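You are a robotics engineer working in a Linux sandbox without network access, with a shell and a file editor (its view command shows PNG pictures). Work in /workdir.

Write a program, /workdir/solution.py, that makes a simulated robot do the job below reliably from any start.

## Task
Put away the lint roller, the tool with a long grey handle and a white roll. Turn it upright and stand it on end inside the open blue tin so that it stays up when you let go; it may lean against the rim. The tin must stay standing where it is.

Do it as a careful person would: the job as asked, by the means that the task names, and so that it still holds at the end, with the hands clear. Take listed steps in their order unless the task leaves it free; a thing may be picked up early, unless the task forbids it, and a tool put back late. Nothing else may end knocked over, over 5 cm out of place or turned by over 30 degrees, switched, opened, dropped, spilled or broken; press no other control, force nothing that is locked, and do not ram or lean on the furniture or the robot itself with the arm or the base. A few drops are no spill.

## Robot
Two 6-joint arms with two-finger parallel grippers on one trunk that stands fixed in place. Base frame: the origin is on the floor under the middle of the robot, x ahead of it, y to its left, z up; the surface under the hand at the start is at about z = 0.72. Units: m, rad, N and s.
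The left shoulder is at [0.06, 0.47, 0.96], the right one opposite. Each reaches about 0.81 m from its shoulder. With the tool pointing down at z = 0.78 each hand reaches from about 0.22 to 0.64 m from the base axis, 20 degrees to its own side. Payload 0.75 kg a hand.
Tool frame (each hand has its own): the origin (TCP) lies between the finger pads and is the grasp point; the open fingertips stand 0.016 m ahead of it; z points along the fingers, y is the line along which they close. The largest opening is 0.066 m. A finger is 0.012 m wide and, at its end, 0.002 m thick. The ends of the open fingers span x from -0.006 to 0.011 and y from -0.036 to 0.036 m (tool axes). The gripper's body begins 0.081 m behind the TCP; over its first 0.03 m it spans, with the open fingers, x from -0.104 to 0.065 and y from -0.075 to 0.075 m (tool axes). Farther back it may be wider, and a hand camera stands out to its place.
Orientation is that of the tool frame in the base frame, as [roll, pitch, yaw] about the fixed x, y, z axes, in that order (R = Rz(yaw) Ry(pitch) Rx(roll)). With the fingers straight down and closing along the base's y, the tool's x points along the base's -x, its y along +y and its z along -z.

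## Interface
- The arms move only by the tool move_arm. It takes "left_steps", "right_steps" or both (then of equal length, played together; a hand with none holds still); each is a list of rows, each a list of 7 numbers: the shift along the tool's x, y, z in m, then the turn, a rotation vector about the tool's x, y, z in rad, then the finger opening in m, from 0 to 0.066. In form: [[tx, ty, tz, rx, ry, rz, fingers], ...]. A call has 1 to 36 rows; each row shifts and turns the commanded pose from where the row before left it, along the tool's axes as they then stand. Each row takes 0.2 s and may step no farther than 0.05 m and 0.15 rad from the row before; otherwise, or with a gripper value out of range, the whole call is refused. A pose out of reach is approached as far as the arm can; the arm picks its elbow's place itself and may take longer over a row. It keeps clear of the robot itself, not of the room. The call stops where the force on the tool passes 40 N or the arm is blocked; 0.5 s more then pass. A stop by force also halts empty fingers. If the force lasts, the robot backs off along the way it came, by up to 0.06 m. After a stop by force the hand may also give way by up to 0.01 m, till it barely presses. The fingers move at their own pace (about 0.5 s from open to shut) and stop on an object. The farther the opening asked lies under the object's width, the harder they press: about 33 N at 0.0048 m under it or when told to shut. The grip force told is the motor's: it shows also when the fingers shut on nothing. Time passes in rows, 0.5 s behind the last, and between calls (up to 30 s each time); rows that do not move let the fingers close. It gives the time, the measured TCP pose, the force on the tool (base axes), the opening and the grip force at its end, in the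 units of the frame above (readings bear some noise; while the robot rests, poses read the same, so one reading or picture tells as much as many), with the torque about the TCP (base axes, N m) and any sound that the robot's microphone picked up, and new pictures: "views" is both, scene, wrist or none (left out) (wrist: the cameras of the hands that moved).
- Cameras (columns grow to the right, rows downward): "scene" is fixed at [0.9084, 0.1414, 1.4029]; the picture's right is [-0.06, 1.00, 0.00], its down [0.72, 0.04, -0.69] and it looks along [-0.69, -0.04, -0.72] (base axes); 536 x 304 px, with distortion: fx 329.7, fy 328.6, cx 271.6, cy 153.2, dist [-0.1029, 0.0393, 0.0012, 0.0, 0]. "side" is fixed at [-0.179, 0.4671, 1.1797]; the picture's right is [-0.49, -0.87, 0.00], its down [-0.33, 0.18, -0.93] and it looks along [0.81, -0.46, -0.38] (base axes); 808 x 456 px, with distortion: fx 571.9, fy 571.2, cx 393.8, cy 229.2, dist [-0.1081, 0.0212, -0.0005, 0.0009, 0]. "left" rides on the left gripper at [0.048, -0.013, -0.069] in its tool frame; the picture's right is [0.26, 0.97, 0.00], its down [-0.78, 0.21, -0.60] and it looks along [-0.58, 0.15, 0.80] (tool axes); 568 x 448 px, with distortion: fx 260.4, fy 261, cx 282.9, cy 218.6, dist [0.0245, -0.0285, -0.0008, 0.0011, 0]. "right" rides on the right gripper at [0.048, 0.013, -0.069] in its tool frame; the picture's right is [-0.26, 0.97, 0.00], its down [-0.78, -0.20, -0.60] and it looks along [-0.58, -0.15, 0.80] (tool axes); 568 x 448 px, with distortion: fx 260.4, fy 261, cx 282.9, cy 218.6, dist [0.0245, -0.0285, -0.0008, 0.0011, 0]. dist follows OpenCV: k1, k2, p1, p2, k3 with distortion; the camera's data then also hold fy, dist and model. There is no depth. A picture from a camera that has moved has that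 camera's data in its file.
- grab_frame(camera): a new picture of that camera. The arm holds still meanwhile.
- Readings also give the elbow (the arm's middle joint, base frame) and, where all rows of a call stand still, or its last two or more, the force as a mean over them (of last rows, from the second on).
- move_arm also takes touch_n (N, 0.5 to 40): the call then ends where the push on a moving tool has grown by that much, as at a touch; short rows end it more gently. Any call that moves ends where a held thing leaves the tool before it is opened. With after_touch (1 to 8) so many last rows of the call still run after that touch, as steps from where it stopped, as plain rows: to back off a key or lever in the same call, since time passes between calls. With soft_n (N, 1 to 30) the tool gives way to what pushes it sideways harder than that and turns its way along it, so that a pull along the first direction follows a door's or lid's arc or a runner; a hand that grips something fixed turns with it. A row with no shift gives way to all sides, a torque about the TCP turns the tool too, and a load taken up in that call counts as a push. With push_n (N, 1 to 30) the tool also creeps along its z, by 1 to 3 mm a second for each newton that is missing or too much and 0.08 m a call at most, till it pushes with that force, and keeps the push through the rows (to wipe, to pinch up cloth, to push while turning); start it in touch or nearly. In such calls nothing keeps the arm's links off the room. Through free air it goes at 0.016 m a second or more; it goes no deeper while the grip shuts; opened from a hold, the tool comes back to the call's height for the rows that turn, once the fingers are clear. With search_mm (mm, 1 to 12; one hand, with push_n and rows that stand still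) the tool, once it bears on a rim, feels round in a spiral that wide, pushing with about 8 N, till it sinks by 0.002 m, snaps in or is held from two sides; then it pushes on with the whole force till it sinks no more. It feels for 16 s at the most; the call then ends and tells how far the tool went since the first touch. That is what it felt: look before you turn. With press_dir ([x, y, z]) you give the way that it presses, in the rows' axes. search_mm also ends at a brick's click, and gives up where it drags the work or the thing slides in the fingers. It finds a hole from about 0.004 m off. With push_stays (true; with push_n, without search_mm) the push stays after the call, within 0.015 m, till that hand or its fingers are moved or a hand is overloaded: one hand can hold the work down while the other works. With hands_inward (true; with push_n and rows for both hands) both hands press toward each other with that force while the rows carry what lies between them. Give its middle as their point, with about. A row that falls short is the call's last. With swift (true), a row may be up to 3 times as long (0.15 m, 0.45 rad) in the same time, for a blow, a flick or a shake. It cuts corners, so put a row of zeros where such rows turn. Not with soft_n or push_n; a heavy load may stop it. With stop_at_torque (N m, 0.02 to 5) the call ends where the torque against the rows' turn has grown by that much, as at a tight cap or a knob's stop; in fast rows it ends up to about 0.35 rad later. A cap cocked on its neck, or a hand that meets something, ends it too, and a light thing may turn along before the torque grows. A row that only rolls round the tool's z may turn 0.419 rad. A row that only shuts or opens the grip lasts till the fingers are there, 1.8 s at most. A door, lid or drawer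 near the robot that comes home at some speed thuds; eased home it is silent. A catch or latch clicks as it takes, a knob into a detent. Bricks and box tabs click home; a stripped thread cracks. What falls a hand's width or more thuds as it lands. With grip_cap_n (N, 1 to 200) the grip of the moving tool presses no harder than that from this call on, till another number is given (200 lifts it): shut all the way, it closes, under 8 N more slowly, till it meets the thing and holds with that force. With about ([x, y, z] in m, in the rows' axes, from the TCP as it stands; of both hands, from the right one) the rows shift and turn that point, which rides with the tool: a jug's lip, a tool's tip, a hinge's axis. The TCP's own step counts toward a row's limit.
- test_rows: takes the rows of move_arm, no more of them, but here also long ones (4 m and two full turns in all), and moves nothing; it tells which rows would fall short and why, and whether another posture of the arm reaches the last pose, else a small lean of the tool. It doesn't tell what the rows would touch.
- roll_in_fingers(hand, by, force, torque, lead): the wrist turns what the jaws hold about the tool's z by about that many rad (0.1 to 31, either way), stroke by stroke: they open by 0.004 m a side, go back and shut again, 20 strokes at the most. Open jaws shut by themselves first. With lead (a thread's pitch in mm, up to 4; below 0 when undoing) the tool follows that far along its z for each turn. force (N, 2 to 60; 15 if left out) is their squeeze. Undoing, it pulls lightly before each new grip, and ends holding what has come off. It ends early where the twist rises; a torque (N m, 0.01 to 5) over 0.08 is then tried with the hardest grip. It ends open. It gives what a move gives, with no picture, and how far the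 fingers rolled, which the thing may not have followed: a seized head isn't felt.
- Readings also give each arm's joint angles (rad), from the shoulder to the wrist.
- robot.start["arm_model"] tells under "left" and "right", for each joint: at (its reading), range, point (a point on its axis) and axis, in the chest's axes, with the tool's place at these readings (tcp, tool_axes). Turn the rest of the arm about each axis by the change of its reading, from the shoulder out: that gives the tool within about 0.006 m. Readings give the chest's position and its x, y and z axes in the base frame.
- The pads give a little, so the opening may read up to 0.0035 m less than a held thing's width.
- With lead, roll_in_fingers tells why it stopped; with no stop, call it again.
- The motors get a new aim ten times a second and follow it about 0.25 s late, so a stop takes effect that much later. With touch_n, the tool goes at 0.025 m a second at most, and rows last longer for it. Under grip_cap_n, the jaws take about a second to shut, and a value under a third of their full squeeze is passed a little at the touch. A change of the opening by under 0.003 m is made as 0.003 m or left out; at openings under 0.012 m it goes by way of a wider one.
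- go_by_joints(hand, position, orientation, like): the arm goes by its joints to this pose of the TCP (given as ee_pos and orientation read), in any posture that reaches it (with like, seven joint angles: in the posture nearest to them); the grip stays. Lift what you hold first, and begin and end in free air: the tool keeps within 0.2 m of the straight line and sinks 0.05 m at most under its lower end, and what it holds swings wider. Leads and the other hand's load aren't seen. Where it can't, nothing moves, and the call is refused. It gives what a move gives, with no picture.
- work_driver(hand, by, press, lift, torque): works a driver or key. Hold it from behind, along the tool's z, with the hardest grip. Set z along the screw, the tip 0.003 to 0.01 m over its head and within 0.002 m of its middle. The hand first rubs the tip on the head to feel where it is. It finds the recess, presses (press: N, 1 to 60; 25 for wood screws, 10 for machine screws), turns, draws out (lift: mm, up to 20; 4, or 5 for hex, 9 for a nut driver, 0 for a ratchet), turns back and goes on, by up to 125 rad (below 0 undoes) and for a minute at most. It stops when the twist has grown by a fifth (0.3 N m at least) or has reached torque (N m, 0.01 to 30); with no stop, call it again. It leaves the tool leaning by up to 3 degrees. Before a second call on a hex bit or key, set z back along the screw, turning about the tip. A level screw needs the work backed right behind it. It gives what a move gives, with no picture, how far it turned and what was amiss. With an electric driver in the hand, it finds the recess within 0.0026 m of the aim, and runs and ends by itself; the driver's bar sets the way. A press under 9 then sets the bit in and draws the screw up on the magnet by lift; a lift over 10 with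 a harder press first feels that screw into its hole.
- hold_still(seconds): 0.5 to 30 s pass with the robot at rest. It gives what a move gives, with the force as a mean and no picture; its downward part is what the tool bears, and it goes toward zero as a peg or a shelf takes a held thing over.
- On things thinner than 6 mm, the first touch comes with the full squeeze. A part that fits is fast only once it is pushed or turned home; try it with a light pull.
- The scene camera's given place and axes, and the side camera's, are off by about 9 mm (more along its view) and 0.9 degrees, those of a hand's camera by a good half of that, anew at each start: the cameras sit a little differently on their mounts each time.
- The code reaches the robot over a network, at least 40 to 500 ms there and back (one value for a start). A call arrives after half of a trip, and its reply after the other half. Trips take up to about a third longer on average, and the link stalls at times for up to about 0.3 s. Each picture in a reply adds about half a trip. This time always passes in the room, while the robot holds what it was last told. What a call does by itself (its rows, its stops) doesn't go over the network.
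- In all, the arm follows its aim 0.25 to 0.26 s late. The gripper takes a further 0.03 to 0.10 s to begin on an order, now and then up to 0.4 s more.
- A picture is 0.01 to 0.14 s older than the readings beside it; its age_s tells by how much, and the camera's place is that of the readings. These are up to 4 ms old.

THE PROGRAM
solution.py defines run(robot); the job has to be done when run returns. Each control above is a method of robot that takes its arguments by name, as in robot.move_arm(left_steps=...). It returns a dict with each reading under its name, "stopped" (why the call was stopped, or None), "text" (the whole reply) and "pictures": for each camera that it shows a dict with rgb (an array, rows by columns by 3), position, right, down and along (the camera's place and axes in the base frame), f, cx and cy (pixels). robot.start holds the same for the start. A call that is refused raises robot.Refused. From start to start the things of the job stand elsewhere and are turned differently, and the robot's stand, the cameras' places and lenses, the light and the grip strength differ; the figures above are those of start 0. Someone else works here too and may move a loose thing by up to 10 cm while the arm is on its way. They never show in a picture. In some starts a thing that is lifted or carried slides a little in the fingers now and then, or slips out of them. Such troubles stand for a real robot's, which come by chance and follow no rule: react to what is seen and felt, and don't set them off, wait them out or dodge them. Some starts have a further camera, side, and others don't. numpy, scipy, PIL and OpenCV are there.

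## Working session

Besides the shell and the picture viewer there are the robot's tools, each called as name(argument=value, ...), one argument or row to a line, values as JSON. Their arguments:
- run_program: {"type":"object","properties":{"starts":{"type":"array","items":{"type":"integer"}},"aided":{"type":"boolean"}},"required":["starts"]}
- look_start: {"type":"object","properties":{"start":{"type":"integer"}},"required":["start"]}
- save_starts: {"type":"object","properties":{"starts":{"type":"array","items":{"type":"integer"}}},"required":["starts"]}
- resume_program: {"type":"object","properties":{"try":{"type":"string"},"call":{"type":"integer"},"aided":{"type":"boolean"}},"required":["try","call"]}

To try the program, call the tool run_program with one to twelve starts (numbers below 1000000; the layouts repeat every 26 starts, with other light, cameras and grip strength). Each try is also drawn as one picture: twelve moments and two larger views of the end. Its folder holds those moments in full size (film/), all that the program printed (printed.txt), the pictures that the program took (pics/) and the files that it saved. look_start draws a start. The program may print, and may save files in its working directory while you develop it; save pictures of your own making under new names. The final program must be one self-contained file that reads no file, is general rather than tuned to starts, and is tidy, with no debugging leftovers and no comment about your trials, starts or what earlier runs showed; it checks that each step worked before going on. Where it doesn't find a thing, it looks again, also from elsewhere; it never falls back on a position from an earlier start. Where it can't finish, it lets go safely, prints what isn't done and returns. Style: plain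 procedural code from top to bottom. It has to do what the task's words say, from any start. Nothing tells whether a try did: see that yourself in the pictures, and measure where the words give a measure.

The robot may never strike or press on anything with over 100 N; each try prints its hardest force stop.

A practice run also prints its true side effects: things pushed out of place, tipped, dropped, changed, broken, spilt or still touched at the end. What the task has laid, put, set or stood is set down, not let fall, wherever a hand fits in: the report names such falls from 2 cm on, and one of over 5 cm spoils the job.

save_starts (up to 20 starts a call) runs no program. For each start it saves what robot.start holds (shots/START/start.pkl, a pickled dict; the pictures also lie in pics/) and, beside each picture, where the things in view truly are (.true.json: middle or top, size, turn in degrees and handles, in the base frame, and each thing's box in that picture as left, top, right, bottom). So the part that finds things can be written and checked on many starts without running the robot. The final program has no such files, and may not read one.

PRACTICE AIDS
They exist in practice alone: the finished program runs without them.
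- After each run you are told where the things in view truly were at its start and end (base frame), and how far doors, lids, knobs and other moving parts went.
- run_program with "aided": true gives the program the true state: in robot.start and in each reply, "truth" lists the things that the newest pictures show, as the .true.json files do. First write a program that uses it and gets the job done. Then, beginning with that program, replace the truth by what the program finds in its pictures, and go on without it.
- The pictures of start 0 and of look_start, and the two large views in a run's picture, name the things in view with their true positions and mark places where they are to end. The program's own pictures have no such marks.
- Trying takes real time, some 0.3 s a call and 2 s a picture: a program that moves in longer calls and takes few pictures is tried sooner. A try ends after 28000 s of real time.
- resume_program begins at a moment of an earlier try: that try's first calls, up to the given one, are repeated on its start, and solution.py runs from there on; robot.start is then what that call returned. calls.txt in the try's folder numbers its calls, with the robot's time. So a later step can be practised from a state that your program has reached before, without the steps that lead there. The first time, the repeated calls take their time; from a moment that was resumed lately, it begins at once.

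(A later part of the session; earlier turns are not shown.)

```bash
cd /workdir && md5sum solution.py dev/solution_run024.py && diff solution.py dev/solution_run024.py; wc -l solution.py; cat solution.py | sed -n 1,420p
```

```text
9a7ebc44ba96047dc0f7d45e3714bcac  solution.py
79ec905e4f9307d95d92a5e9b7228d47  dev/solution_run024.py
133,135c133
<     # A cool colour cast makes glossy wood look pale.
<     cast = max(np.median(tone[woody]) + 0.71, 0) if woody.any() else 0
<     pale = above(tone - cast, -0.37, 0.16) * (1 - blue) * above(light, 0.6, 0.2)
---
>     pale = above(tone, -0.37, 0.16) * (1 - blue) * above(light, 0.6, 0.2)
1110 solution.py
"""Stand the lint roller, roll down, in the open blue tin.

Outline models of the roller and the tin are fitted to the pictures together with the errors of
the cameras. One hand takes the roller by its handle and turns it upright; the other hand's camera
watches from the side while the roll is lined up with the tin, lowered and let go.
"""
import itertools

import cv2
import numpy as np
from scipy import ndimage
from scipy.spatial.transform import Rotation

UP = np.array([0.0, 0.0, 1.0])
TABLE_Z = 0.72
TABLE_NEAR_EDGE = 0.325

TIN_RADIUS = 0.044
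TIN_HEIGHT = 0.11
TIN_FLOOR = 0.004

# Stations along the roller run from the end of the roll to the tip of the handle.
ROLLER_LENGTH = 0.224
ROLL_RADIUS = 0.0255
ROLL_SPAN = (0.004, 0.104)
# The handle is flattened: each station has its largest and its smallest radius.
HANDLE = [(0.107, 0.0145, 0.0145), (0.12, 0.0115, 0.0105), (0.132, 0.0104, 0.0085), (0.145, 0.011, 0.0085),
          (0.168, 0.0135, 0.0095), (0.19, 0.0135, 0.0095), (0.205, 0.0125, 0.009), (0.215, 0.0106, 0.008),
          (0.221, 0.0068, 0.006), (ROLLER_LENGTH, 0.0, 0.0)]
# The fingers hold the handle best by its waist, which is also nearest to the weight of the roll.
WAIST = 0.132

OPEN = 0.066
# Edges of an open finger that its hand's camera sees against the background, and a point within them.
FINGER_EDGES = [((-0.0019, 0.033, 0.016), (0.0078, 0.033, 0.016)),
                ((-0.0019, 0.033, 0.016), (-0.009, 0.0349, -0.004)),
                ((0.0078, 0.0353, 0.016), (0.0119, 0.0439, -0.004))]
FINGER_CORE = np.array([0.003, 0.035, 0.0])
# The hand, without its fingertips, as balls (x, y, z, radius) in the tool's frame.
HAND_BALLS = np.array([(0.0, y, -0.022, 0.013) for y in (-0.036, 0.036)] + [(0.011, 0, -0.044, 0.011)]
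                      + [(x, y, -0.058, 0.015) for x in (-0.017, 0.017) for y in (-0.046, 0.046)]
                      + [(x, y, -0.097, 0.019) for x in (-0.016, 0.016) for y in (-0.065, -0.022, 0.022, 0.065)]
                      + [(0.049, 0, -0.075, 0.02), (-0.08, 0, -0.118, 0.032)]
                      + [(0, 0, -0.145, 0.035), (0, 0, -0.2, 0.04)])

SIDE = {"left": 1, "right": -1}
OTHER = {"left": "right", "right": "left"}
SHOULDER = {hand: np.array([0.06, 0.47 * side, 0.96]) for hand, side in SIDE.items()}
UPPER_ARM = np.array([0.0595, 0.0, 0.3])
FOREARM = 0.3
HAND_LENGTH = 0.2
JOINTS_LOW = np.array([-3.0, -1.75, 0.3, -3.0, -1.78, -3.01])
JOINTS_HIGH = np.array([3.0, 1.19, 2.9, 3.0, 2.15, 3.01])
# From shoulder to wrist. Much farther out, the joints' friction reads as a force that stops the arm.
EASY_STRETCH, LONGEST_STRETCH = 0.56, 0.578
STRAIGHT_ELBOW, SLACK_ELBOW = 0.9, 1.05
# By how much a joint's command has to lead it, against friction and weight, to raise or lower its angle.
LEAD_UP = np.array([0.003, 0.005, 0.007, 0.003, 0.003, 0.004])
LEAD_DOWN = np.array([-0.003, -0.036, -0.01, -0.004, -0.007, -0.004])
LEAD_LOW = np.array([-0.004, -0.08, -0.05, -0.005, -0.04, -0.005])
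LEAD_HIGH = np.array([0.004, 0.035, 0.04, 0.005, 0.04, 0.005])
BEARS_WEIGHT = np.array([False, True, True, False, True, False])
# The tool's longest step in a row.
BRISK, STEADY, GENTLE = 0.035, 0.022, 0.01

MOST_ATTEMPTS = 9
REST_SWING = 0.5
HOVER = 0.065
# Heights of the roll's end over the foot of the tin.
ENTRY_HEIGHT = TIN_HEIGHT + 0.025
CARRY_HEIGHT = TIN_HEIGHT + 0.055


# ---------------------------------------------------------------- geometry

def unit(vector):
    vector = np.asarray(vector, float)
    return vector / (np.linalg.norm(vector, axis=-1, keepdims=True) + 1e-12)


def turn(rotation_vector):
    return cv2.Rodrigues(np.asarray(rotation_vector, float))[0]


def heading(angle):
    return np.array([np.cos(angle), np.sin(angle), 0.0])


def level(vector):
    return unit(np.asarray(vector) * [1, 1, 0])


def frame(axis, toward):
    """Axes, as columns, with z along axis and x as near to toward as it can be."""
    z = unit(axis)
    y = unit(np.cross(z, toward))
    return np.column_stack([np.cross(y, z), y, z])


# ---------------------------------------------------------------- pictures

def body(place, axes, doubt, pivot=(0, 0, 0), **more):
    """A rigid thing to be fitted. Doubt holds the spreads of its shift and of its turn about pivot."""
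    return dict(place=np.array(place, float), axes=np.array(axes, float), doubt=np.array(doubt, float),
                pivot=np.array(pivot, float), moved=np.zeros(6), **more)


def pivot_of(thing):
    return thing["place"] + thing["axes"] @ thing["pivot"]


def nudge(thing, step):
    pivot = pivot_of(thing) + step[:3]
    thing["axes"] = turn(step[3:]) @ thing["axes"]
    thing["place"] = pivot - thing["axes"] @ thing["pivot"]
    thing["moved"] = thing["moved"] + step


def colour_maps(picture):
    """How much each pixel looks like the tin, the roller, the roll, a finger or bare wood."""
    def above(values, threshold, width):
        return np.clip((values - threshold) / width + 0.5, 0, 1).astype(np.float32)

    rgb = cv2.GaussianBlur(picture["rgb"].astype(np.float32), (0, 0), 0.6)
    tone = np.log((rgb[..., 2] + 5) / (rgb[..., 0] + 5))
    light = rgb.mean(2)
    woody = (tone < -0.45) & (light > 60)
    grey = (np.abs(tone + 0.1) < 0.3) & (light > 25)
    light /= np.median(light[woody]) if woody.any() else 130
    blueness = np.log((rgb[..., 2] + 5) / (rgb[..., 1] + 5)) - 0.1 * tone
    blueness -= np.median(blueness[grey]) if grey.any() else 0
    blue = above(blueness, 0.17, 0.07) * (tone > -0.25)
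    # A cool colour cast makes glossy wood look pale.
    cast = max(np.median(tone[woody]) + 0.71, 0) if woody.any() else 0
    pale = above(tone - cast, -0.37, 0.16) * (1 - blue) * above(light, 0.6, 0.2)
    wood = (tone < -0.45) & (light > 0.65) & (rgb[..., 1] > 0.45 * rgb[..., 0])
    return dict(rgb=rgb, blue=blue, pale=pale, white=pale * above(light, 0.95, 0.4),
                dark=1 - above(light, 0.55, 0.2), wood=ndimage.minimum_filter(wood, 3))


def camera_axes(picture):
    return np.column_stack([picture["right"], picture["down"], picture["along"]])


def fixed_view(picture):
    return body(picture["position"], camera_axes(picture), [0.006] * 3 + [0.01] * 3,
                picture=picture, maps=colour_maps(picture), slack=2)


def hand_view(picture, tool, mount):
    """The view of a hand's camera, whose doubt is that of the tool's read pose."""
    tcp, tool_axes = tool
    place = picture["position"] + tool_axes @ mount[:3]
    axes = turn(tool_axes @ mount[3:]) @ camera_axes(picture)
    return body(place, axes, [0.005] * 3 + [0.045] * 3, (tcp - place) @ axes,
                picture=picture, maps=colour_maps(picture), slack=8)


def project(view, points):
    """Pixels of points, and whether they are in the picture."""
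    lens = view["picture"]
    local = (points - view["place"]) @ view["axes"]
    depth = np.maximum(local[..., 2], 1e-3)
    x, y = np.clip(local[..., 0] / depth, -1.4, 1.4), np.clip(local[..., 1] / depth, -1.1, 1.1)
    k1, k2, p1, p2, k3 = lens.get("dist", np.zeros(5))
    rr = x * x + y * y
    gain = 1 + rr * (k1 + rr * (k2 + rr * k3))
    u = lens["f"] * (x * gain + 2 * p1 * x * y + p2 * (rr + 2 * x * x)) + lens["cx"]
    v = lens.get("fy", lens["f"]) * (y * gain + p1 * (rr + 2 * y * y) + 2 * p2 * x * y) + lens["cy"]
    rows, columns = lens["rgb"].shape[:2]
    inside = (local[..., 2] > 0.01) & (u > 0) & (u < columns - 1) & (v > 0) & (v < rows - 1)
    return np.stack([u, v], -1), inside


def colour_at(view, colour, points):
    """The colour map at the points' pixels, and 0 outside the picture."""
    pixels, inside = project(view, points)
    pixels = np.rint(pixels * inside[..., None]).astype(int)
    return view["maps"][colour][pixels[..., 1], pixels[..., 0]] * inside


# ---------------------------------------------------------------- outline fitting

LYING_DOUBT = [0.05, 0.05, 0.001, 0.02, 0.02, 0.5]
FREE_DOUBT = [0.008, 0.008, 0.008, 0.15, 0.15, 0.15]


def tin_model(foot):
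    return body(foot, np.eye(3), [0.05, 0.05, 0.001, 0.004, 0.004, 0.004], colour="blue",
                wall=(TIN_RADIUS, 0.0, TIN_HEIGHT), profile=[])


def roller_model(end, axis, doubt):
    return body(end, frame(axis, [0.3, 0.2, 0.5]), doubt, [0, 0, WAIST], colour="pale",
                wall=(ROLL_RADIUS, *ROLL_SPAN), profile=HANDLE)


def round_outline(thing, eye):
    """The outline of a round solid seen from eye: points, outward normals, and how far it is flattened there."""
    axis = thing["axes"][:, 2]
    axes = frame(axis, eye - thing["place"])
    away, _, height = (eye - thing["place"]) @ axes
    radius, low, high = thing["wall"]
    rows = []
    for profile in ([(low, radius, radius), (high, radius, radius)], thing["profile"]):
        for start, stop in zip(np.array(profile), np.array(profile[1:])):
            length, growth, _ = stop - start
            count = int(np.ceil(np.hypot(length, growth) / 0.005))
            for s, r, least in np.linspace(start, stop, 2 * count + 1)[1::2]:
                cos = (r + growth / length * (height - s)) / away
                for sin in np.sqrt(1 - cos * cos) * np.array([1, -1]) if abs(cos) < 1 else []:
                    rows.append([r * cos, r * sin, s, cos, sin, -growth / length, r - least])
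    # Where a rim passes before or behind the handle's neck, it is no part of the outline.
    for s, outward, neck in ((low, -1, 0), (high, 1, thing["profile"][0][1] if thing["profile"] else 0)):
        for angle in np.linspace(0, 2 * np.pi, 40, endpoint=False):
            cos, sin = np.cos(angle), np.sin(angle)
            side_faces, end_faces = away * cos - radius, outward * (height - s)
            if side_faces * end_faces < 0 and radius * abs(sin) >= neck * (1 - radius * cos / away):
                rows.append([radius * cos, radius * sin, s, cos, sin, outward * abs(side_faces / end_faces), 0])
    rows = np.array(rows)
    return thing["place"] + rows[:, :3] @ axes.T, unit(rows[:, 3:6]) @ axes.T, rows[:, 6]


def finger_outline(eye):
    """The same for the ends of the open fingers, in the tool's frame."""
    points, normals = [], []
    for side in (1, -1):
        flip = np.array([1, side, 1])
        for start, stop in FINGER_EDGES:
            line = np.linspace(start, stop, 12) * flip
            normal = unit(np.cross(line[-1] - line[0], line[0] - eye))
            points.append(line[1:-1])
            normals += [normal * np.sign(normal @ (line[0] - FINGER_CORE * flip))] * 10
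    return np.vstack(points), np.array(normals), np.zeros(len(normals))


def hidden_by(thing, points, eye):
    """Whether the thing's cylinder wall stands between the points and eye."""
    radius, low, high = thing["wall"]
    start, ray = (points - thing["place"]) @ thing["axes"], unit(eye - points) @ thing["axes"]
    a = (ray[:, :2] ** 2).sum(1) + 1e-9
    b = (start[:, :2] * ray[:, :2]).sum(1)
    square = b * b - a * ((start[:, :2] ** 2).sum(1) - (radius - 0.001) ** 2)
    hidden = np.zeros(len(points), bool)
    for sign in (1, -1):
        way = (sign * np.sqrt(np.maximum(square, 0)) - b) / a
        station = start[:, 2] + way * ray[:, 2]
        hidden |= (square > 0) & (way > 0.002) & (station > low) & (station < high)
    return hidden


def find_edges(view, colour, points, normals, reach):
    """How far out along each normal the colour ends, how clear that edge is, and a pixel's size there."""
    pixels, _ = project(view, points)
    way = project(view, points + 0.001 * normals)[0] - pixels
    pixel = 0.001 / np.maximum(np.linalg.norm(way, axis=1), 0.05)
    offsets = np.maximum(0.5 * pixel, reach / 12)[:, None] * np.arange(-20, 21)
    lines = (pixels[:, None] + offsets[..., None] * way[:, None] / 0.001).astype(np.float32)

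    def along(image):
        return cv2.remap(image, lines, None, cv2.INTER_LINEAR, borderMode=cv2.BORDER_REPLICATE)

    fall = ndimage.correlate1d(along(view["maps"][colour]), np.array([0, 1, 1, 1, 0, 0, 0, -1, -1, -1, 0]) / 3, axis=1)
    liking = np.exp(-0.5 * (offsets / np.maximum(reach, 2 * pixel)[:, None]) ** 2)
    best = (fall * liking).argmax(1)
    change = (np.gradient(along(view["maps"]["rgb"]), axis=1) ** 2).sum(2) + 1e-6
    near = change ** 2 * (np.abs(np.arange(41) - best[:, None]) <= 4)
    return (near * offsets).sum(1) / near.sum(1), fall[np.arange(len(best)), best], pixel


def fit(views, things, hints=None):
    """Move things and cameras till the outlines lie on the pictures' edges.

    hints maps (view number, thing number) to the shift at which that view shows the thing. Each
    such pair has two unknowns of its own: the blur of its edges and how flat the thing looks. Each
    thing gets "seen": for each view, the number of outline points that lie on an edge.
    """
    bodies = views + things
    pairs = list(itertools.product(range(len(views)), range(len(things))))
    first = 6 * len(bodies)
    looks = np.zeros((len(pairs), 2))
    prior = np.concatenate([b["doubt"] for b in bodies] + [[0.4, 0.3]] * len(pairs)) ** -2.0
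    reaches = [0.012, 0.012, 0.012, 0.008, 0.008, 0.005, 0.005, 0.003, 0.002, 0.002]
    for reach in ([None] if hints else []) + reaches:
        matrix = np.diag(prior)
        pull = -prior * np.concatenate([b["moved"] for b in bodies] + list(looks))
        for thing in things:
            thing["seen"] = np.zeros(len(views))
        for number, (v, t) in enumerate(pairs):
            view, thing = views[v], things[t]
            if hints is not None and (v, t) not in hints:
                continue
            eye = view["place"]
            points, normals, flat = round_outline(thing, eye) if "wall" in thing else finger_outline(eye)
            points = points - (0.4 + looks[number, 1]) * flat[:, None] * normals
            shown = project(view, points)[1]
            for other in things:
                if "wall" in other:
                    shown &= ~hidden_by(other, points, eye)
            points, normals, flat = points[shown], normals[shown], flat[shown]
            if len(points) < 8:
                continue
            if reach is None:
                miss, pixel = normals @ hints[v, t], np.full(len(points), 0.002)
                weight = np.full(len(points), 0.008 ** -2)
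            else:
                miss, clear, pixel = find_edges(view, thing["colour"], points, normals, reach)
                spread = np.maximum(pixel, reach / 3)
                weight = (clear > 0.4) / (1 + (miss / spread) ** 2) ** 2 / spread ** 2
                thing["seen"][v] = ((clear > 0.4) & (np.abs(miss) < np.maximum(1.5 * pixel, 0.001))).sum()
            slopes = np.zeros((len(points), len(prior)))
            for index, sign in ((v, -1), (len(views) + t, 1)):
                lever = np.cross(points - pivot_of(bodies[index]), normals)
                slopes[:, 6 * index:6 * index + 6] = sign * np.hstack([normals, lever])
            slopes[:, first + 2 * number:first + 2 * number + 2] = np.c_[pixel, -flat]
            matrix += slopes.T @ (slopes * weight[:, None])
            pull += slopes.T @ (weight * miss)
        step = np.linalg.solve(matrix, pull)
        for index, b in enumerate(bodies):
            nudge(b, step[6 * index:6 * index + 6])
        looks[:, 1] = np.clip(looks[:, 1] + step[first + 1::2], -0.7, 0.9)


def mount_error(picture, tool):
    """The shift and turn of a hand's camera on its mount, from the open fingers; None if they are unclear."""
    tcp, tool_axes = tool
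    view = body((picture["position"] - tcp) @ tool_axes, tool_axes.T @ camera_axes(picture),
                [0.004] * 3 + [0.006] * 3, picture=picture, maps=colour_maps(picture))
    fingers = body([0, 0, 0], np.eye(3), [1e-5] * 6, colour="dark")
    fit([view], [fingers])
    return view["moved"] if fingers["seen"][0] >= 50 else None


# ---------------------------------------------------------------- searching

def likeness(view, probes, origins, axes):
    """How well a view shows a solid at each of these places.

    A probe is a colour, a weight and spots (station, sideways, toward the camera).
    """
    side = unit(np.cross(axes, view["place"] - origins))
    basis = np.stack([np.broadcast_to(axes, side.shape), side, np.cross(side, axes)], -2)
    return sum(weight * colour_at(view, colour, origins[..., None, :] + np.array(points) @ basis).mean(-1)
               for colour, weight, points in probes)


def spots(stations, sideways):
    return [(s, a, 0.0) for s in stations for a in sideways]


TIN_PROBES = [("blue", 0.6, spots((0.02, 0.055, 0.09), (-0.034, 0, 0.034))),
              ("blue", 0.4, [(0.0, 0, 0.033), (TIN_HEIGHT, 0, -0.033)]),
              ("blue", -0.7, spots((0.02, 0.055, 0.09), (-0.058, 0.058))),
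              ("blue", -0.5, [(-0.006, 0, 0.058), (TIN_HEIGHT + 0.006, 0, -0.058)])]
ROLLER_PROBES = [("white", 0.55, spots((0.012, 0.04, 0.068, 0.096), (-0.016, 0, 0.016))),
                 ("pale", 0.45, spots((0.125, 0.145, 0.165, 0.185, 0.205), (0,))),
                 ("pale", -0.6, spots((0.015, 0.055, 0.095), (-0.038, 0.038)) + spots((-0.035,), (0,))),
                 ("pale", -0.6, spots((0.15, 0.175, 0.2), (-0.025, 0.025)) + spots((0.24,), (0,)))]
GRID = np.stack(np.meshgrid(np.arange(0.2, 0.9, 0.01), np.arange(-0.55, 0.7, 0.01), [0.0], indexing="ij"), -1)[:, :, 0]
YAWS = np.radians(np.arange(0, 360, 10))


def agreed_cell(views, scores):
    """The cell (x, y, way) that the views agree on, their vote, and each view's own cell near it."""
    widened = [ndimage.maximum_filter(score, (2 * view["slack"] + 1,) * 2 + (3,), mode=("constant", "constant", "wrap"))
               for view, score in zip(views, scores)]
    votes = sum(np.maximum(score - 0.4, 0) for score in widened) + 0.05 * sum(np.maximum(s, 0) for s in scores)
    cell = np.unravel_index(votes.argmax(), votes.shape)
    own = {}
    for v, (score, wide) in enumerate(zip(scores, widened)):
        if wide[cell] > 0.5:
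            peaks = np.argwhere(score == wide[cell])
            own[v] = tuple(peaks[np.abs(peaks[:, :2] - cell[:2]).max(1).argmin()])
    return cell, own


def search_tin(views):
    """The standing tin and the shift at which each view shows it, or None."""
    feet = GRID + TABLE_Z * UP
    cell, own = agreed_cell(views, [likeness(view, TIN_PROBES, feet, UP)[..., None] for view in views])
    shifts = {v: feet[c[:2]] - feet[cell[:2]] for v, c in own.items()}
    return (tin_model(feet[cell[:2]]), shifts) if own else None


def search_lying_roller(views):
    """The roller on the table and the shift at which each view shows it, or None."""
    middles = GRID + (TABLE_Z + ROLL_RADIUS) * UP
    axes = np.array([heading(yaw) for yaw in YAWS])
    scores = []
    for view in views:
        score = np.zeros(GRID.shape[:2] + YAWS.shape)
        pale = ndimage.maximum_filter(colour_at(view, "pale", middles), 3) > 0.5
        score[pale] = likeness(view, ROLLER_PROBES, middles[pale][:, None] - 0.09 * axes, axes)
        scores.append(score)
    cell, own = agreed_cell(views, scores)
    shifts = {v: middles[c[:2]] - middles[cell[:2]] for v, c in own.items()}
    axis = axes[cell[2]]
    return (roller_model(middles[cell[:2]] - 0.09 * axis, axis, LYING_DOUBT), shifts) if own else None


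def search_roller_near(views, roller):
    """The same for a roller that lies about where it was seen before."""
    end, axis = roller["place"], roller["axes"][:, 2]
    shifts = {}
    for v, view in enumerate(views):
        steps = np.arange(-0.024, 0.025, 0.004)
        grid = np.array(list(itertools.product(steps, steps, [0.0])))
        score = likeness(view, ROLLER_PROBES, end + grid, axis) - np.linalg.norm(grid, axis=1)
        if score.max() > 0.25:
            shifts[v] = grid[ndimage.uniform_filter(score.reshape(len(steps), -1), 3).argmax()]
    return (roller_model(end, axis, LYING_DOUBT), shifts) if shifts else None


def likeliest_roller(views, ends, axes, penalty):
    """The roller at the one of these places that the views show best."""
    best = (sum(likeness(view, ROLLER_PROBES, ends, axes) for view in views) - penalty).argmax()
    return roller_model(ends[best], axes[best], FREE_DOUBT)


def search_held_roller(views, tool, grip, swivel, drift):
```

```bash
cd /workdir && sed -n 420,800p solution.py
```

```text
def search_held_roller(views, tool, grip, swivel, drift):
    """The roller in the fingers. It may have slid or swivelled, and the tool drifted from its read pose."""
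    across = unit(np.cross(grip[1], [0, 1, 0]))
    turns = np.array([[0, angle, 0] + twist * across
                      for angle in np.arange(-swivel, swivel + 0.01, 0.06) for twist in np.arange(-0.12, 0.13, 0.06)])
    slides = np.array([along * grip[1] + deeper * across + [0, aside, 0] for along in np.arange(-0.036, 0.025, 0.012)
                       for deeper, aside in itertools.product(np.arange(-drift, drift + 0.001, 0.008), repeat=2)])
    axes = tool[1] @ Rotation.from_rotvec(turns).as_matrix()
    ends = tool[0] + (grip[0] + slides) @ axes.transpose(0, 2, 1)
    penalty = 0.3 * np.linalg.norm(turns, axis=1)[:, None] + 3 * np.linalg.norm(slides, axis=1)
    return likeliest_roller(views, ends.reshape(-1, 3), np.repeat(axes @ grip[1], len(slides), 0), penalty.ravel())


def search_standing_roller(views, tin):
    """The roller on the tin's floor, upright or leaning."""
    slopes = np.array(list(itertools.product(np.arange(-0.4, 0.41, 0.04), repeat=2)))
    offsets = np.array(list(itertools.product((-0.01, 0, 0.01), repeat=2)))
    slopes, offsets = np.repeat(slopes, len(offsets), 0), np.tile(offsets, (len(slopes), 1))
    ends = tin["place"] + np.c_[offsets - 0.04 * slopes, TIN_FLOOR + 0.015 * np.linalg.norm(slopes, axis=1)]
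    return likeliest_roller(views, ends, unit(np.c_[slopes, np.ones(len(slopes))]), np.linalg.norm(slopes, axis=1))


def fit_found(views, found):
    """Fit what the searches found, on copies; gives the views, and each thing or None."""
    views, things = [dict(view) for view in views], [entry and dict(entry[0]) for entry in found]
    hints = {(v, t): hint for t, entry in enumerate(filter(None, found)) for v, hint in entry[1].items()}
    if hints:
        fit(views, list(filter(None, things)), hints)
    return [views] + [thing if thing and thing["seen"].max() >= 25 else None for thing in things]


def as_placed(thing, views):
    """A search's result for a thing that the views need no shift to show."""
    return thing, {v: np.zeros(3) for v in range(len(views))}


def best_roller(fits):
    """Of these fits of views, tin and roller, the first, unless clearly more of another's outline is borne out."""
    return max(fits, key=lambda result: result[2]["seen"].sum() + 10 * (result is fits[0]) if result[2] else 0)


# ---------------------------------------------------------------- kinematics

def arm_pose(hand, joints):
    """The TCP, the tool's axes and the elbow at these six joint angles."""
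    upper = turn([0, 0, joints[0]]) @ turn([0, joints[1], 0])
    lower = upper @ turn([0, joints[2], 0])
    axes = lower @ turn([0, 0, joints[3]]) @ turn([0, joints[4], 0]) @ turn([0, 0, joints[5]])
    elbow = SHOULDER[hand] + upper @ UPPER_ARM
    return elbow + FOREARM * lower[:, 2] + HAND_LENGTH * axes[:, 2], axes, elbow


def wrist_from_shoulder(hand, tcp, axes):
    return tcp - HAND_LENGTH * axes[:, 2] - SHOULDER[hand]


def joints_for(hand, tcp, axes, twist=0.0, stretch=LONGEST_STRETCH + 0.008):
    """Joint angles for a pose, the last one near twist. A pose beyond stretch is drawn in toward the shoulder."""
    x, y, z = wrist_from_shoulder(hand, tcp, axes)
    out = min(np.hypot(x, y), np.sqrt(max(stretch ** 2 - z * z, 0)))
    upper, crook = np.linalg.norm(UPPER_ARM), np.arctan2(UPPER_ARM[0], UPPER_ARM[2])
    bend = np.arccos(np.clip((out * out + z * z - upper ** 2 - FOREARM ** 2) / (2 * upper * FOREARM), -1, 1))
    swing = np.arctan2(y, x)
    lift = np.arctan2(out, z) - np.arctan2(FOREARM * np.sin(bend), upper + FOREARM * np.cos(bend)) - crook
    wrist = (turn([0, 0, swing]) @ turn([0, lift + bend + crook, 0])).T @ axes
    # Rolling the forearm is of no use while the wrist is nearly straight.
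    roll = np.arctan(wrist[1, 2] / (wrist[0, 2] or 1e-9)) * np.clip(np.hypot(*wrist[:2, 2]) / 0.1 - 0.5, 0, 1)
    wrist = turn([0, 0, -roll]) @ wrist
    twist += (np.arctan2(wrist[1, 0], wrist[1, 1]) - twist + np.pi) % (2 * np.pi) - np.pi
    return np.array([swing, lift, bend + crook, roll, np.arctan2(wrist[0, 2], wrist[2, 2]), twist])


def within_reach(hand, tcp, axes, twist):
    """Joint angles for the pose, with the hand tilted a little where that spares the arm's stretch."""
    wrist = wrist_from_shoulder(hand, tcp, axes)
    hinge = np.cross(axes[:, 2], unit(wrist))
    tilt = (np.linalg.norm(wrist) - LONGEST_STRETCH) / (HAND_LENGTH * np.linalg.norm(hinge) + 1e-6)
    return joints_for(hand, tcp, turn(np.clip(tilt, 0, 0.15) * unit(hinge)) @ axes, twist)


def raised(hand, joints, height):
    """The posture with the tool so much higher, and the arm well short of full stretch."""
    tcp, axes, _ = arm_pose(hand, joints)
    return joints_for(hand, tcp + height * UP, axes, joints[5], EASY_STRETCH)


def resting_posture(hand, swing):
    """The hand drawn back and high, its camera looking down over the table."""
    outward = heading(-SIDE[hand] * swing)
    return joints_for(hand, SHOULDER[hand] + 0.22 * outward + 0.2 * UP, frame(0.53 * outward - UP, -UP))


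def watching_posture(hand, foot, distance):
    """The hand so far short of the tin, its camera looking at the rim and the space above it."""
    outward = level(foot - SHOULDER[hand])
    return joints_for(hand, foot - distance * outward + 0.28 * UP, frame(outward - UP, -UP))


def held_pose(tool, grip):
    """The held roller's end and axis. A grip is that end and axis in the tool's frame."""
    return tool[0] + tool[1] @ grip[0], tool[1] @ grip[1]


def tool_for(grip, end, axis, toward):
    """The tool's pose that puts a held roller at end and axis, with the fingers pointing toward."""
    axes = frame(axis, toward) @ frame(grip[1], UP).T
    return end - axes @ grip[0], axes


def standing_pose(hand, grip, foot, height, lean):
    """The tool's pose with the roll's end so high over the tin's foot, the handle leaning to the shoulder."""
    outward = level(foot - SHOULDER[hand])
    axis = UP * np.cos(lean) - outward * np.sin(lean)
    offset = np.tan(lean) * np.clip(TIN_HEIGHT - height, 0, 0.09) - min(0.1 * lean, 0.005)
    end = foot + height * UP + offset * outward
    for _ in range(3):
        tcp, axes = tool_for(grip, end, axis, outward)
        outward = level(tcp - SHOULDER[hand])
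    return tcp, axes


def lying_pose(grip, end, axis, sideways):
    """The tool's pose on a lying roller, and the way in which it comes down to it."""
    toward = turn(axis * sideways) @ -UP
    return tool_for(grip, end, axis, toward), toward


# ---------------------------------------------------------------- obstacles

LEVELS = TABLE_Z + np.arange(0.01, 0.4, 0.01)
TALLEST_THING = 0.2


def room_map(views, roller, tin, stops):
    """Distances to whatever stands on the table: columns through which no camera sees bare wood."""
    cells = GRID[:, :, None] + LEVELS[LEVELS < TABLE_Z + TALLEST_THING, None] * UP
    through = np.any([colour_at(view, "wood", cells) for view in views], 0)
    solid = np.zeros(GRID.shape[:2] + LEVELS.shape, bool)
    solid[..., :cells.shape[2]] = ~np.logical_or.accumulate(through, 2)
    solid[GRID[..., 0] < TABLE_NEAR_EDGE] = False
    solid = ndimage.binary_opening(solid, np.ones((2, 2, 1), bool))
    solid[~solid[..., 4]] = False
    end, axis = roller["place"], roller["axes"][:, 2]
    along = np.clip((GRID - end) @ axis, 0, ROLLER_LENGTH)
    solid[np.linalg.norm((GRID - end - along[..., None] * axis)[..., :2], axis=-1) < 0.035] = False
    solid[np.linalg.norm((GRID - tin["place"])[..., :2], axis=-1) < 0.075] = False
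    solid[0, 0, 0] = True
    return dict(distance=ndimage.distance_transform_edt(~solid) * 0.01 - 0.005, foot=tin["place"], top=TIN_HEIGHT,
                near_side=min(tin["place"][0], end[0] + 0.08 * axis[0]), stops=stops)


def clearance(room, balls):
    """The least gap between these balls and the table, the tin or anything else on the table."""
    cells = (balls[:, :3] - GRID[0, 0] - LEVELS[0] * UP) / 0.01
    x, y, z = (balls[:, :3] - room["foot"]).T
    to_tin = np.hypot(np.maximum(np.hypot(x, y) - TIN_RADIUS, 0), np.maximum(z - room["top"], 0))
    to_others = ndimage.map_coordinates(room["distance"], cells.T, order=1, cval=1.0)
    return (np.min([z + 0.015, to_tin, to_others], 0) - balls[:, 3]).min()


def arm_balls(hand, joints):
    tcp, axes, elbow = arm_pose(hand, joints)
    forearm = np.linspace(tcp - HAND_LENGTH * axes[:, 2], elbow, 5)[1:]
    return np.vstack([np.c_[tcp + HAND_BALLS[:, :3] @ axes.T, HAND_BALLS[:, 3]], np.c_[forearm, [0.035] * 4]])


def fingertip_balls(tcp, axes, opening):
    return np.c_[tcp + np.outer([1, -1], axes[:, 1]) * (opening / 2 + 0.003) + 0.006 * axes[:, 2], [0.009] * 2]


def roller_balls(end, axis):
    stations = np.array([0.015, 0.05, 0.09, 0.14, 0.18, 0.21])
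    return np.c_[end + stations[:, None] * axis, np.where(stations < ROLL_SPAN[1], ROLL_RADIUS + 0.003, 0.014)]


# ---------------------------------------------------------------- planning

# Shapes of a grasp: the station, the fingers' slant toward the roll, and on which side of the hand the roll is.
STANDING_SHAPES = list(itertools.product((WAIST, 0.141, 0.155, 0.18), np.radians([-10, 0, 8, 16, 26]), (1,)))
SHIFTING_SHAPES = list(itertools.product((WAIST, 0.16, 0.195, 0.07), np.radians([-20, 0, 20, 38]), (1, -1)))
DETOUR_COST, HOPELESS = 8, 100


def excess(value, limit, scale):
    return (max(value - limit, 0) / scale) ** 2


def crowding(gap):
    return excess(-gap, -0.035, 0.015) + excess(-gap, -0.008, 0.002)


def path_cost(room, hand, start, stop, grip):
    """How near the arm and its load come to things between two postures, and how badly the load could fall."""
    cost = 0
    for joints in np.linspace(start, stop, 14):
        tcp, axes, _ = arm_pose(hand, joints)
        cost += crowding(clearance(room, np.vstack([arm_balls(hand, joints), fingertip_balls(tcp, axes, OPEN)])) - 0.01)
        if grip is not None:
            balls = roller_balls(*held_pose((tcp, axes), grip))
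            cost += crowding(clearance(room, balls) - 0.01)
            cost += excess(balls[:, 2].min(), TABLE_Z + 0.1, 0.25) + excess(room["near_side"], balls[2, 0], 0.08)
    return cost


def waypoint(room, hand, low, far, grip=None):
    """A posture above the low one, or part way to the far one, that gives a clear way between the two."""
    postures = [raised(hand, low + share * (far - low), height)
                for height in np.arange(0, 0.25, 0.04) for share in (0, 0.2, 0.4)]
    return min(postures, key=lambda joints: path_cost(room, hand, low, joints, grip)
               + path_cost(room, hand, joints, far, grip))


def pose_cost(room, hand, pose):
    """How awkward a pose is: out of reach, close to things, or stretched, which counts more after force stops."""
    stretch = np.linalg.norm(wrist_from_shoulder(hand, *pose))
    if stretch > LONGEST_STRETCH:
        return np.inf
    joints = joints_for(hand, *pose)
    if (joints < JOINTS_LOW)[:5].any() or (joints > JOINTS_HIGH)[:5].any():
        return np.inf
    return (1 + 2 * room["stops"]) * excess(stretch, 0.52, 0.04) + crowding(clearance(room, arm_balls(hand, joints)))


def reaching_down_cost(room, hand, pose):
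    """The same for a pose on the table, where the wrist has to stay bent so that it can steer."""
    cost = pose_cost(room, hand, pose)
    if cost == np.inf:
        return cost
    roll, pitch = joints_for(hand, *pose)[3:5]
    return cost + excess(-pitch, -0.6, 0.15) if pitch > 0.3 and abs(roll) < 1.0 else np.inf


def standing_cost(room, hand, grip, present=None):
    """The cost of standing the roller in the tin with this grip, and the best lean; the present one is preferred."""
    options = [(max(pose_cost(room, hand, standing_pose(hand, grip, room["foot"], height, lean))
                    for height in (TIN_FLOOR, ENTRY_HEIGHT)) + (lean / 0.06) ** 2, lean)
               for lean in np.radians([9, 6, 3, 0])]
    return min(options, key=lambda option: option[0] - 1.5 * (option[1] == present))


def planned_grip(station, slant, flip, sideways, width):
    """The grip at a station, the fingers slanting toward the roll and as deep as the table lets them."""
    axis = np.array([-flip * np.cos(slant), 0, -np.sin(slant)])
    room_below = ROLL_RADIUS - 0.004 - 0.008 * abs(np.sin(slant)) - (width / 2 + 0.007) * abs(np.sin(sideways))
    depth = min(room_below / (np.cos(slant) * np.cos(sideways)) - 0.016, 0.004)
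    return np.array([0.003, 0, -depth]) - station * axis, axis


def standing_costs(room):
    """The cost at the tin for each hand and shape of grasp. Far up the handle, the roller sags in the fingers."""
    costs = {}
    for hand, (station, slant, flip) in itertools.product(SIDE, STANDING_SHAPES):
        grips = [planned_grip(station, slant + sag, flip, 0, 0) for sag in {0, 10 * (station - WAIST)}]
        costs[hand, (station, slant, flip)] = max(standing_cost(room, hand, grip)[0] for grip in grips)
    return costs


def grasp_options(room, hand, end, axis, shapes, failed):
    """The reachable grasps of these shapes on a lying roller; those like one that has failed cost more."""
    options = []
    for (station, slant, flip), sideways in itertools.product(shapes, np.radians([0, -10, 10, -20, 20, -30, 30])):
        on_roll = station < ROLL_SPAN[1]
        width = 2 * ROLL_RADIUS if on_roll else 0.025
        opening = min(width + 0.027, OPEN)
        grip = planned_grip(station, slant, flip, sideways, width)
        (tcp, axes), toward = lying_pose(grip, end, axis, sideways)
        cost = reaching_down_cost(room, hand, (tcp, axes))
        if cost == np.inf or on_roll and abs(sideways) > 0.2:
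            continue
        joints = joints_for(hand, tcp - HOVER * toward, axes)
        for over in (joints, raised(hand, joints, 0.06)):
            cost += 0.5 * crowding(clearance(room, arm_balls(hand, over)))
        cost += crowding(clearance(room, fingertip_balls(tcp + 0.025 * UP, axes, opening)))
        # Tilted far sideways, the hand gets no more than its fingertips round the handle.
        cost += (sideways / 0.25) ** 2 + excess(abs(sideways), 0.36, 0.06)
        cost += excess(abs(slant), 0.3, 0.3) + (2 if on_roll else (station - WAIST) / 0.008)
        cost += sum(3 * np.exp(-np.sum((axes - earlier["axes"]) ** 2) / 0.1) for earlier in failed)
        options.append(dict(cost=cost, hand=hand, axes=axes, shape=(station, slant, flip), grip=grip, sideways=sideways,
                            twist=joints[5], width=width, opening=opening, direct=True))
    return options


def cheapest(options):
    return min(options, key=lambda option: option["cost"], default=dict(cost=np.inf))


def direct_plan(room, end, axis, standing, failed=()):
    """The best grasp after which the same hand can stand the roller in the tin."""
    return cheapest(dict(option, cost=option["cost"] + cost)
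                    for (hand, shape), cost in standing.items() if cost < np.inf
                    for option in grasp_options(room, hand, end, axis, [shape], failed))


def laying_places(room):
    """Free places (cost, end, axis) for the roller: cheap where it is easily taken and far from the table's edge."""
    standing = {key: cost for key, cost in standing_costs(room).items() if key[1][0] < 0.15}
    places = []
    for further, y, yaw in itertools.product((0.02, 0.06, 0.1), np.arange(-0.2, 0.31, 0.05), (130, 180, 230)):
        axis = heading(np.radians(yaw))
        end = np.array([min(room["near_side"], 0.52) + further, y, TABLE_Z + ROLL_RADIUS]) - 0.06 * axis
        if clearance(room, roller_balls(end + 0.03 * UP, axis)) > 0.035:
            overhang = excess(room["near_side"], end[0] + ROLLER_LENGTH * axis[0], 0.05)
            places.append((direct_plan(room, end, axis, standing)["cost"] + overhang, end, axis))
    return [place for place in places if place[0] < np.inf]


def best_laying(room, hand, grip, places):
    """Where, and with which pose of the tool, the roller is best laid with this grip."""
    options = []
    for (onward, end, axis), sideways in itertools.product(places, np.radians([0, -12, 12])):
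        pose, _ = lying_pose(grip, end, axis, sideways)
        cost = onward + reaching_down_cost(room, hand, pose) + (sideways / 0.25) ** 2
        options.append(dict(cost=cost, end=end, pose=pose))
    return cheapest(options)


def make_plan(room, roller, failed):
    """A grasp for the lying roller: a direct one, or one for first laying it somewhere better."""
    end, axis = roller["place"], roller["axes"][:, 2]
    options = [direct_plan(room, end, axis, standing_costs(room), failed)]
    if options[0]["cost"] > DETOUR_COST + 2:
        places = laying_places(room)
        grasps = [option for hand in SIDE for option in grasp_options(room, hand, end, axis, SHIFTING_SHAPES, failed)]
        for grasp in sorted(grasps, key=lambda option: option["cost"])[:20]:
            onward = best_laying(room, grasp["hand"], grasp["grip"], places)["cost"]
            options.append(dict(grasp, cost=DETOUR_COST + 0.7 * grasp["cost"] + 0.5 * onward, direct=False))
    return dict(cheapest(options), roller=roller)


# ---------------------------------------------------------------- moving

def tool_read(reading, hand):
    return np.array(reading[hand + "_ee_pos"]), Rotation.from_euler("xyz", reading[hand + "_orientation"]).as_matrix()


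def joints_read(reading, hand):
    side = -SIDE[hand]
    return np.delete(reading[hand + "_joint angles"], 2) * [side, 1, 1, side, 1, side]


def eased(hand, start, stop, pace):
    """Postures from start to stop, one for each row, that speed up and slow down softly."""
    poses = [arm_pose(hand, joints) for joints in np.linspace(start, stop, 9)]
    step = max(max(np.linalg.norm(b[0] - a[0]), np.linalg.norm(b[1] - a[1]) / 5.6) for a, b in zip(poses, poses[1:]))
    shares = np.linspace(0, 1, int(4 * np.pi * step / pace) + 2)[1:]
    return [start + (stop - start) * np.sin(share * np.pi / 2) ** 2 for share in shares]


def play(state, hand, postures, lead=0.0):
    """Command these postures as rows; False if the arm was stopped or fell short."""
    poses = [arm_pose(hand, joints) for joints in [state["aim"][hand], *postures]]
    opening = state["opening"][hand]
    rows = [np.r_[(b[0] - a[0]) @ a[1], Rotation.from_matrix(a[1].T @ b[1]).as_rotvec(), opening].tolist()
            for a, b in zip(poses, poses[1:])]
    for first in range(0, len(rows), 36):
        reading = state["reading"] = state["robot"].move_arm(**{hand + "_steps": rows[first:first + 36]})
        if reading["stopped"] or "out of reach" in reading["text"]:
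            state["stops"] += "force" in str(reading["stopped"])
            state["aim"][hand] = joints_read(reading, hand) + (0 if reading["stopped"] else lead)
            return False
    state["aim"][hand] = postures[-1]
    return True


def turn_joints(state, hand, target, pace):
    """Turn the joints to target, each command leading its joint by what holds it back; True on arrival."""
    for _ in range(3):
        now = joints_read(state["reading"], hand)
        lead = np.clip(state["aim"][hand] - now, LEAD_LOW, LEAD_HIGH)
        # A joint that bears no weight rests close to its command, which keeps the reckoned command from drifting.
        aim = state["aim"][hand] = np.where(BEARS_WEIGHT, state["aim"][hand], now + lead)
        lead = np.where(target > now + 0.002, np.maximum(lead, LEAD_UP), lead)
        lead = np.where(target < now - 0.002, np.minimum(lead, LEAD_DOWN), lead)
        postures = eased(hand, aim, now + lead, BRISK) + eased(hand, now + lead, target + lead, pace)
        if play(state, hand, postures, lead) or state["reading"]["stopped"]:
            break
    miss = np.linalg.norm(tool_read(state["reading"], hand)[0] - arm_pose(hand, target)[0])
    return miss < 0.04 and not state["reading"]["stopped"]


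def travel(state, hand, target, pace):
```

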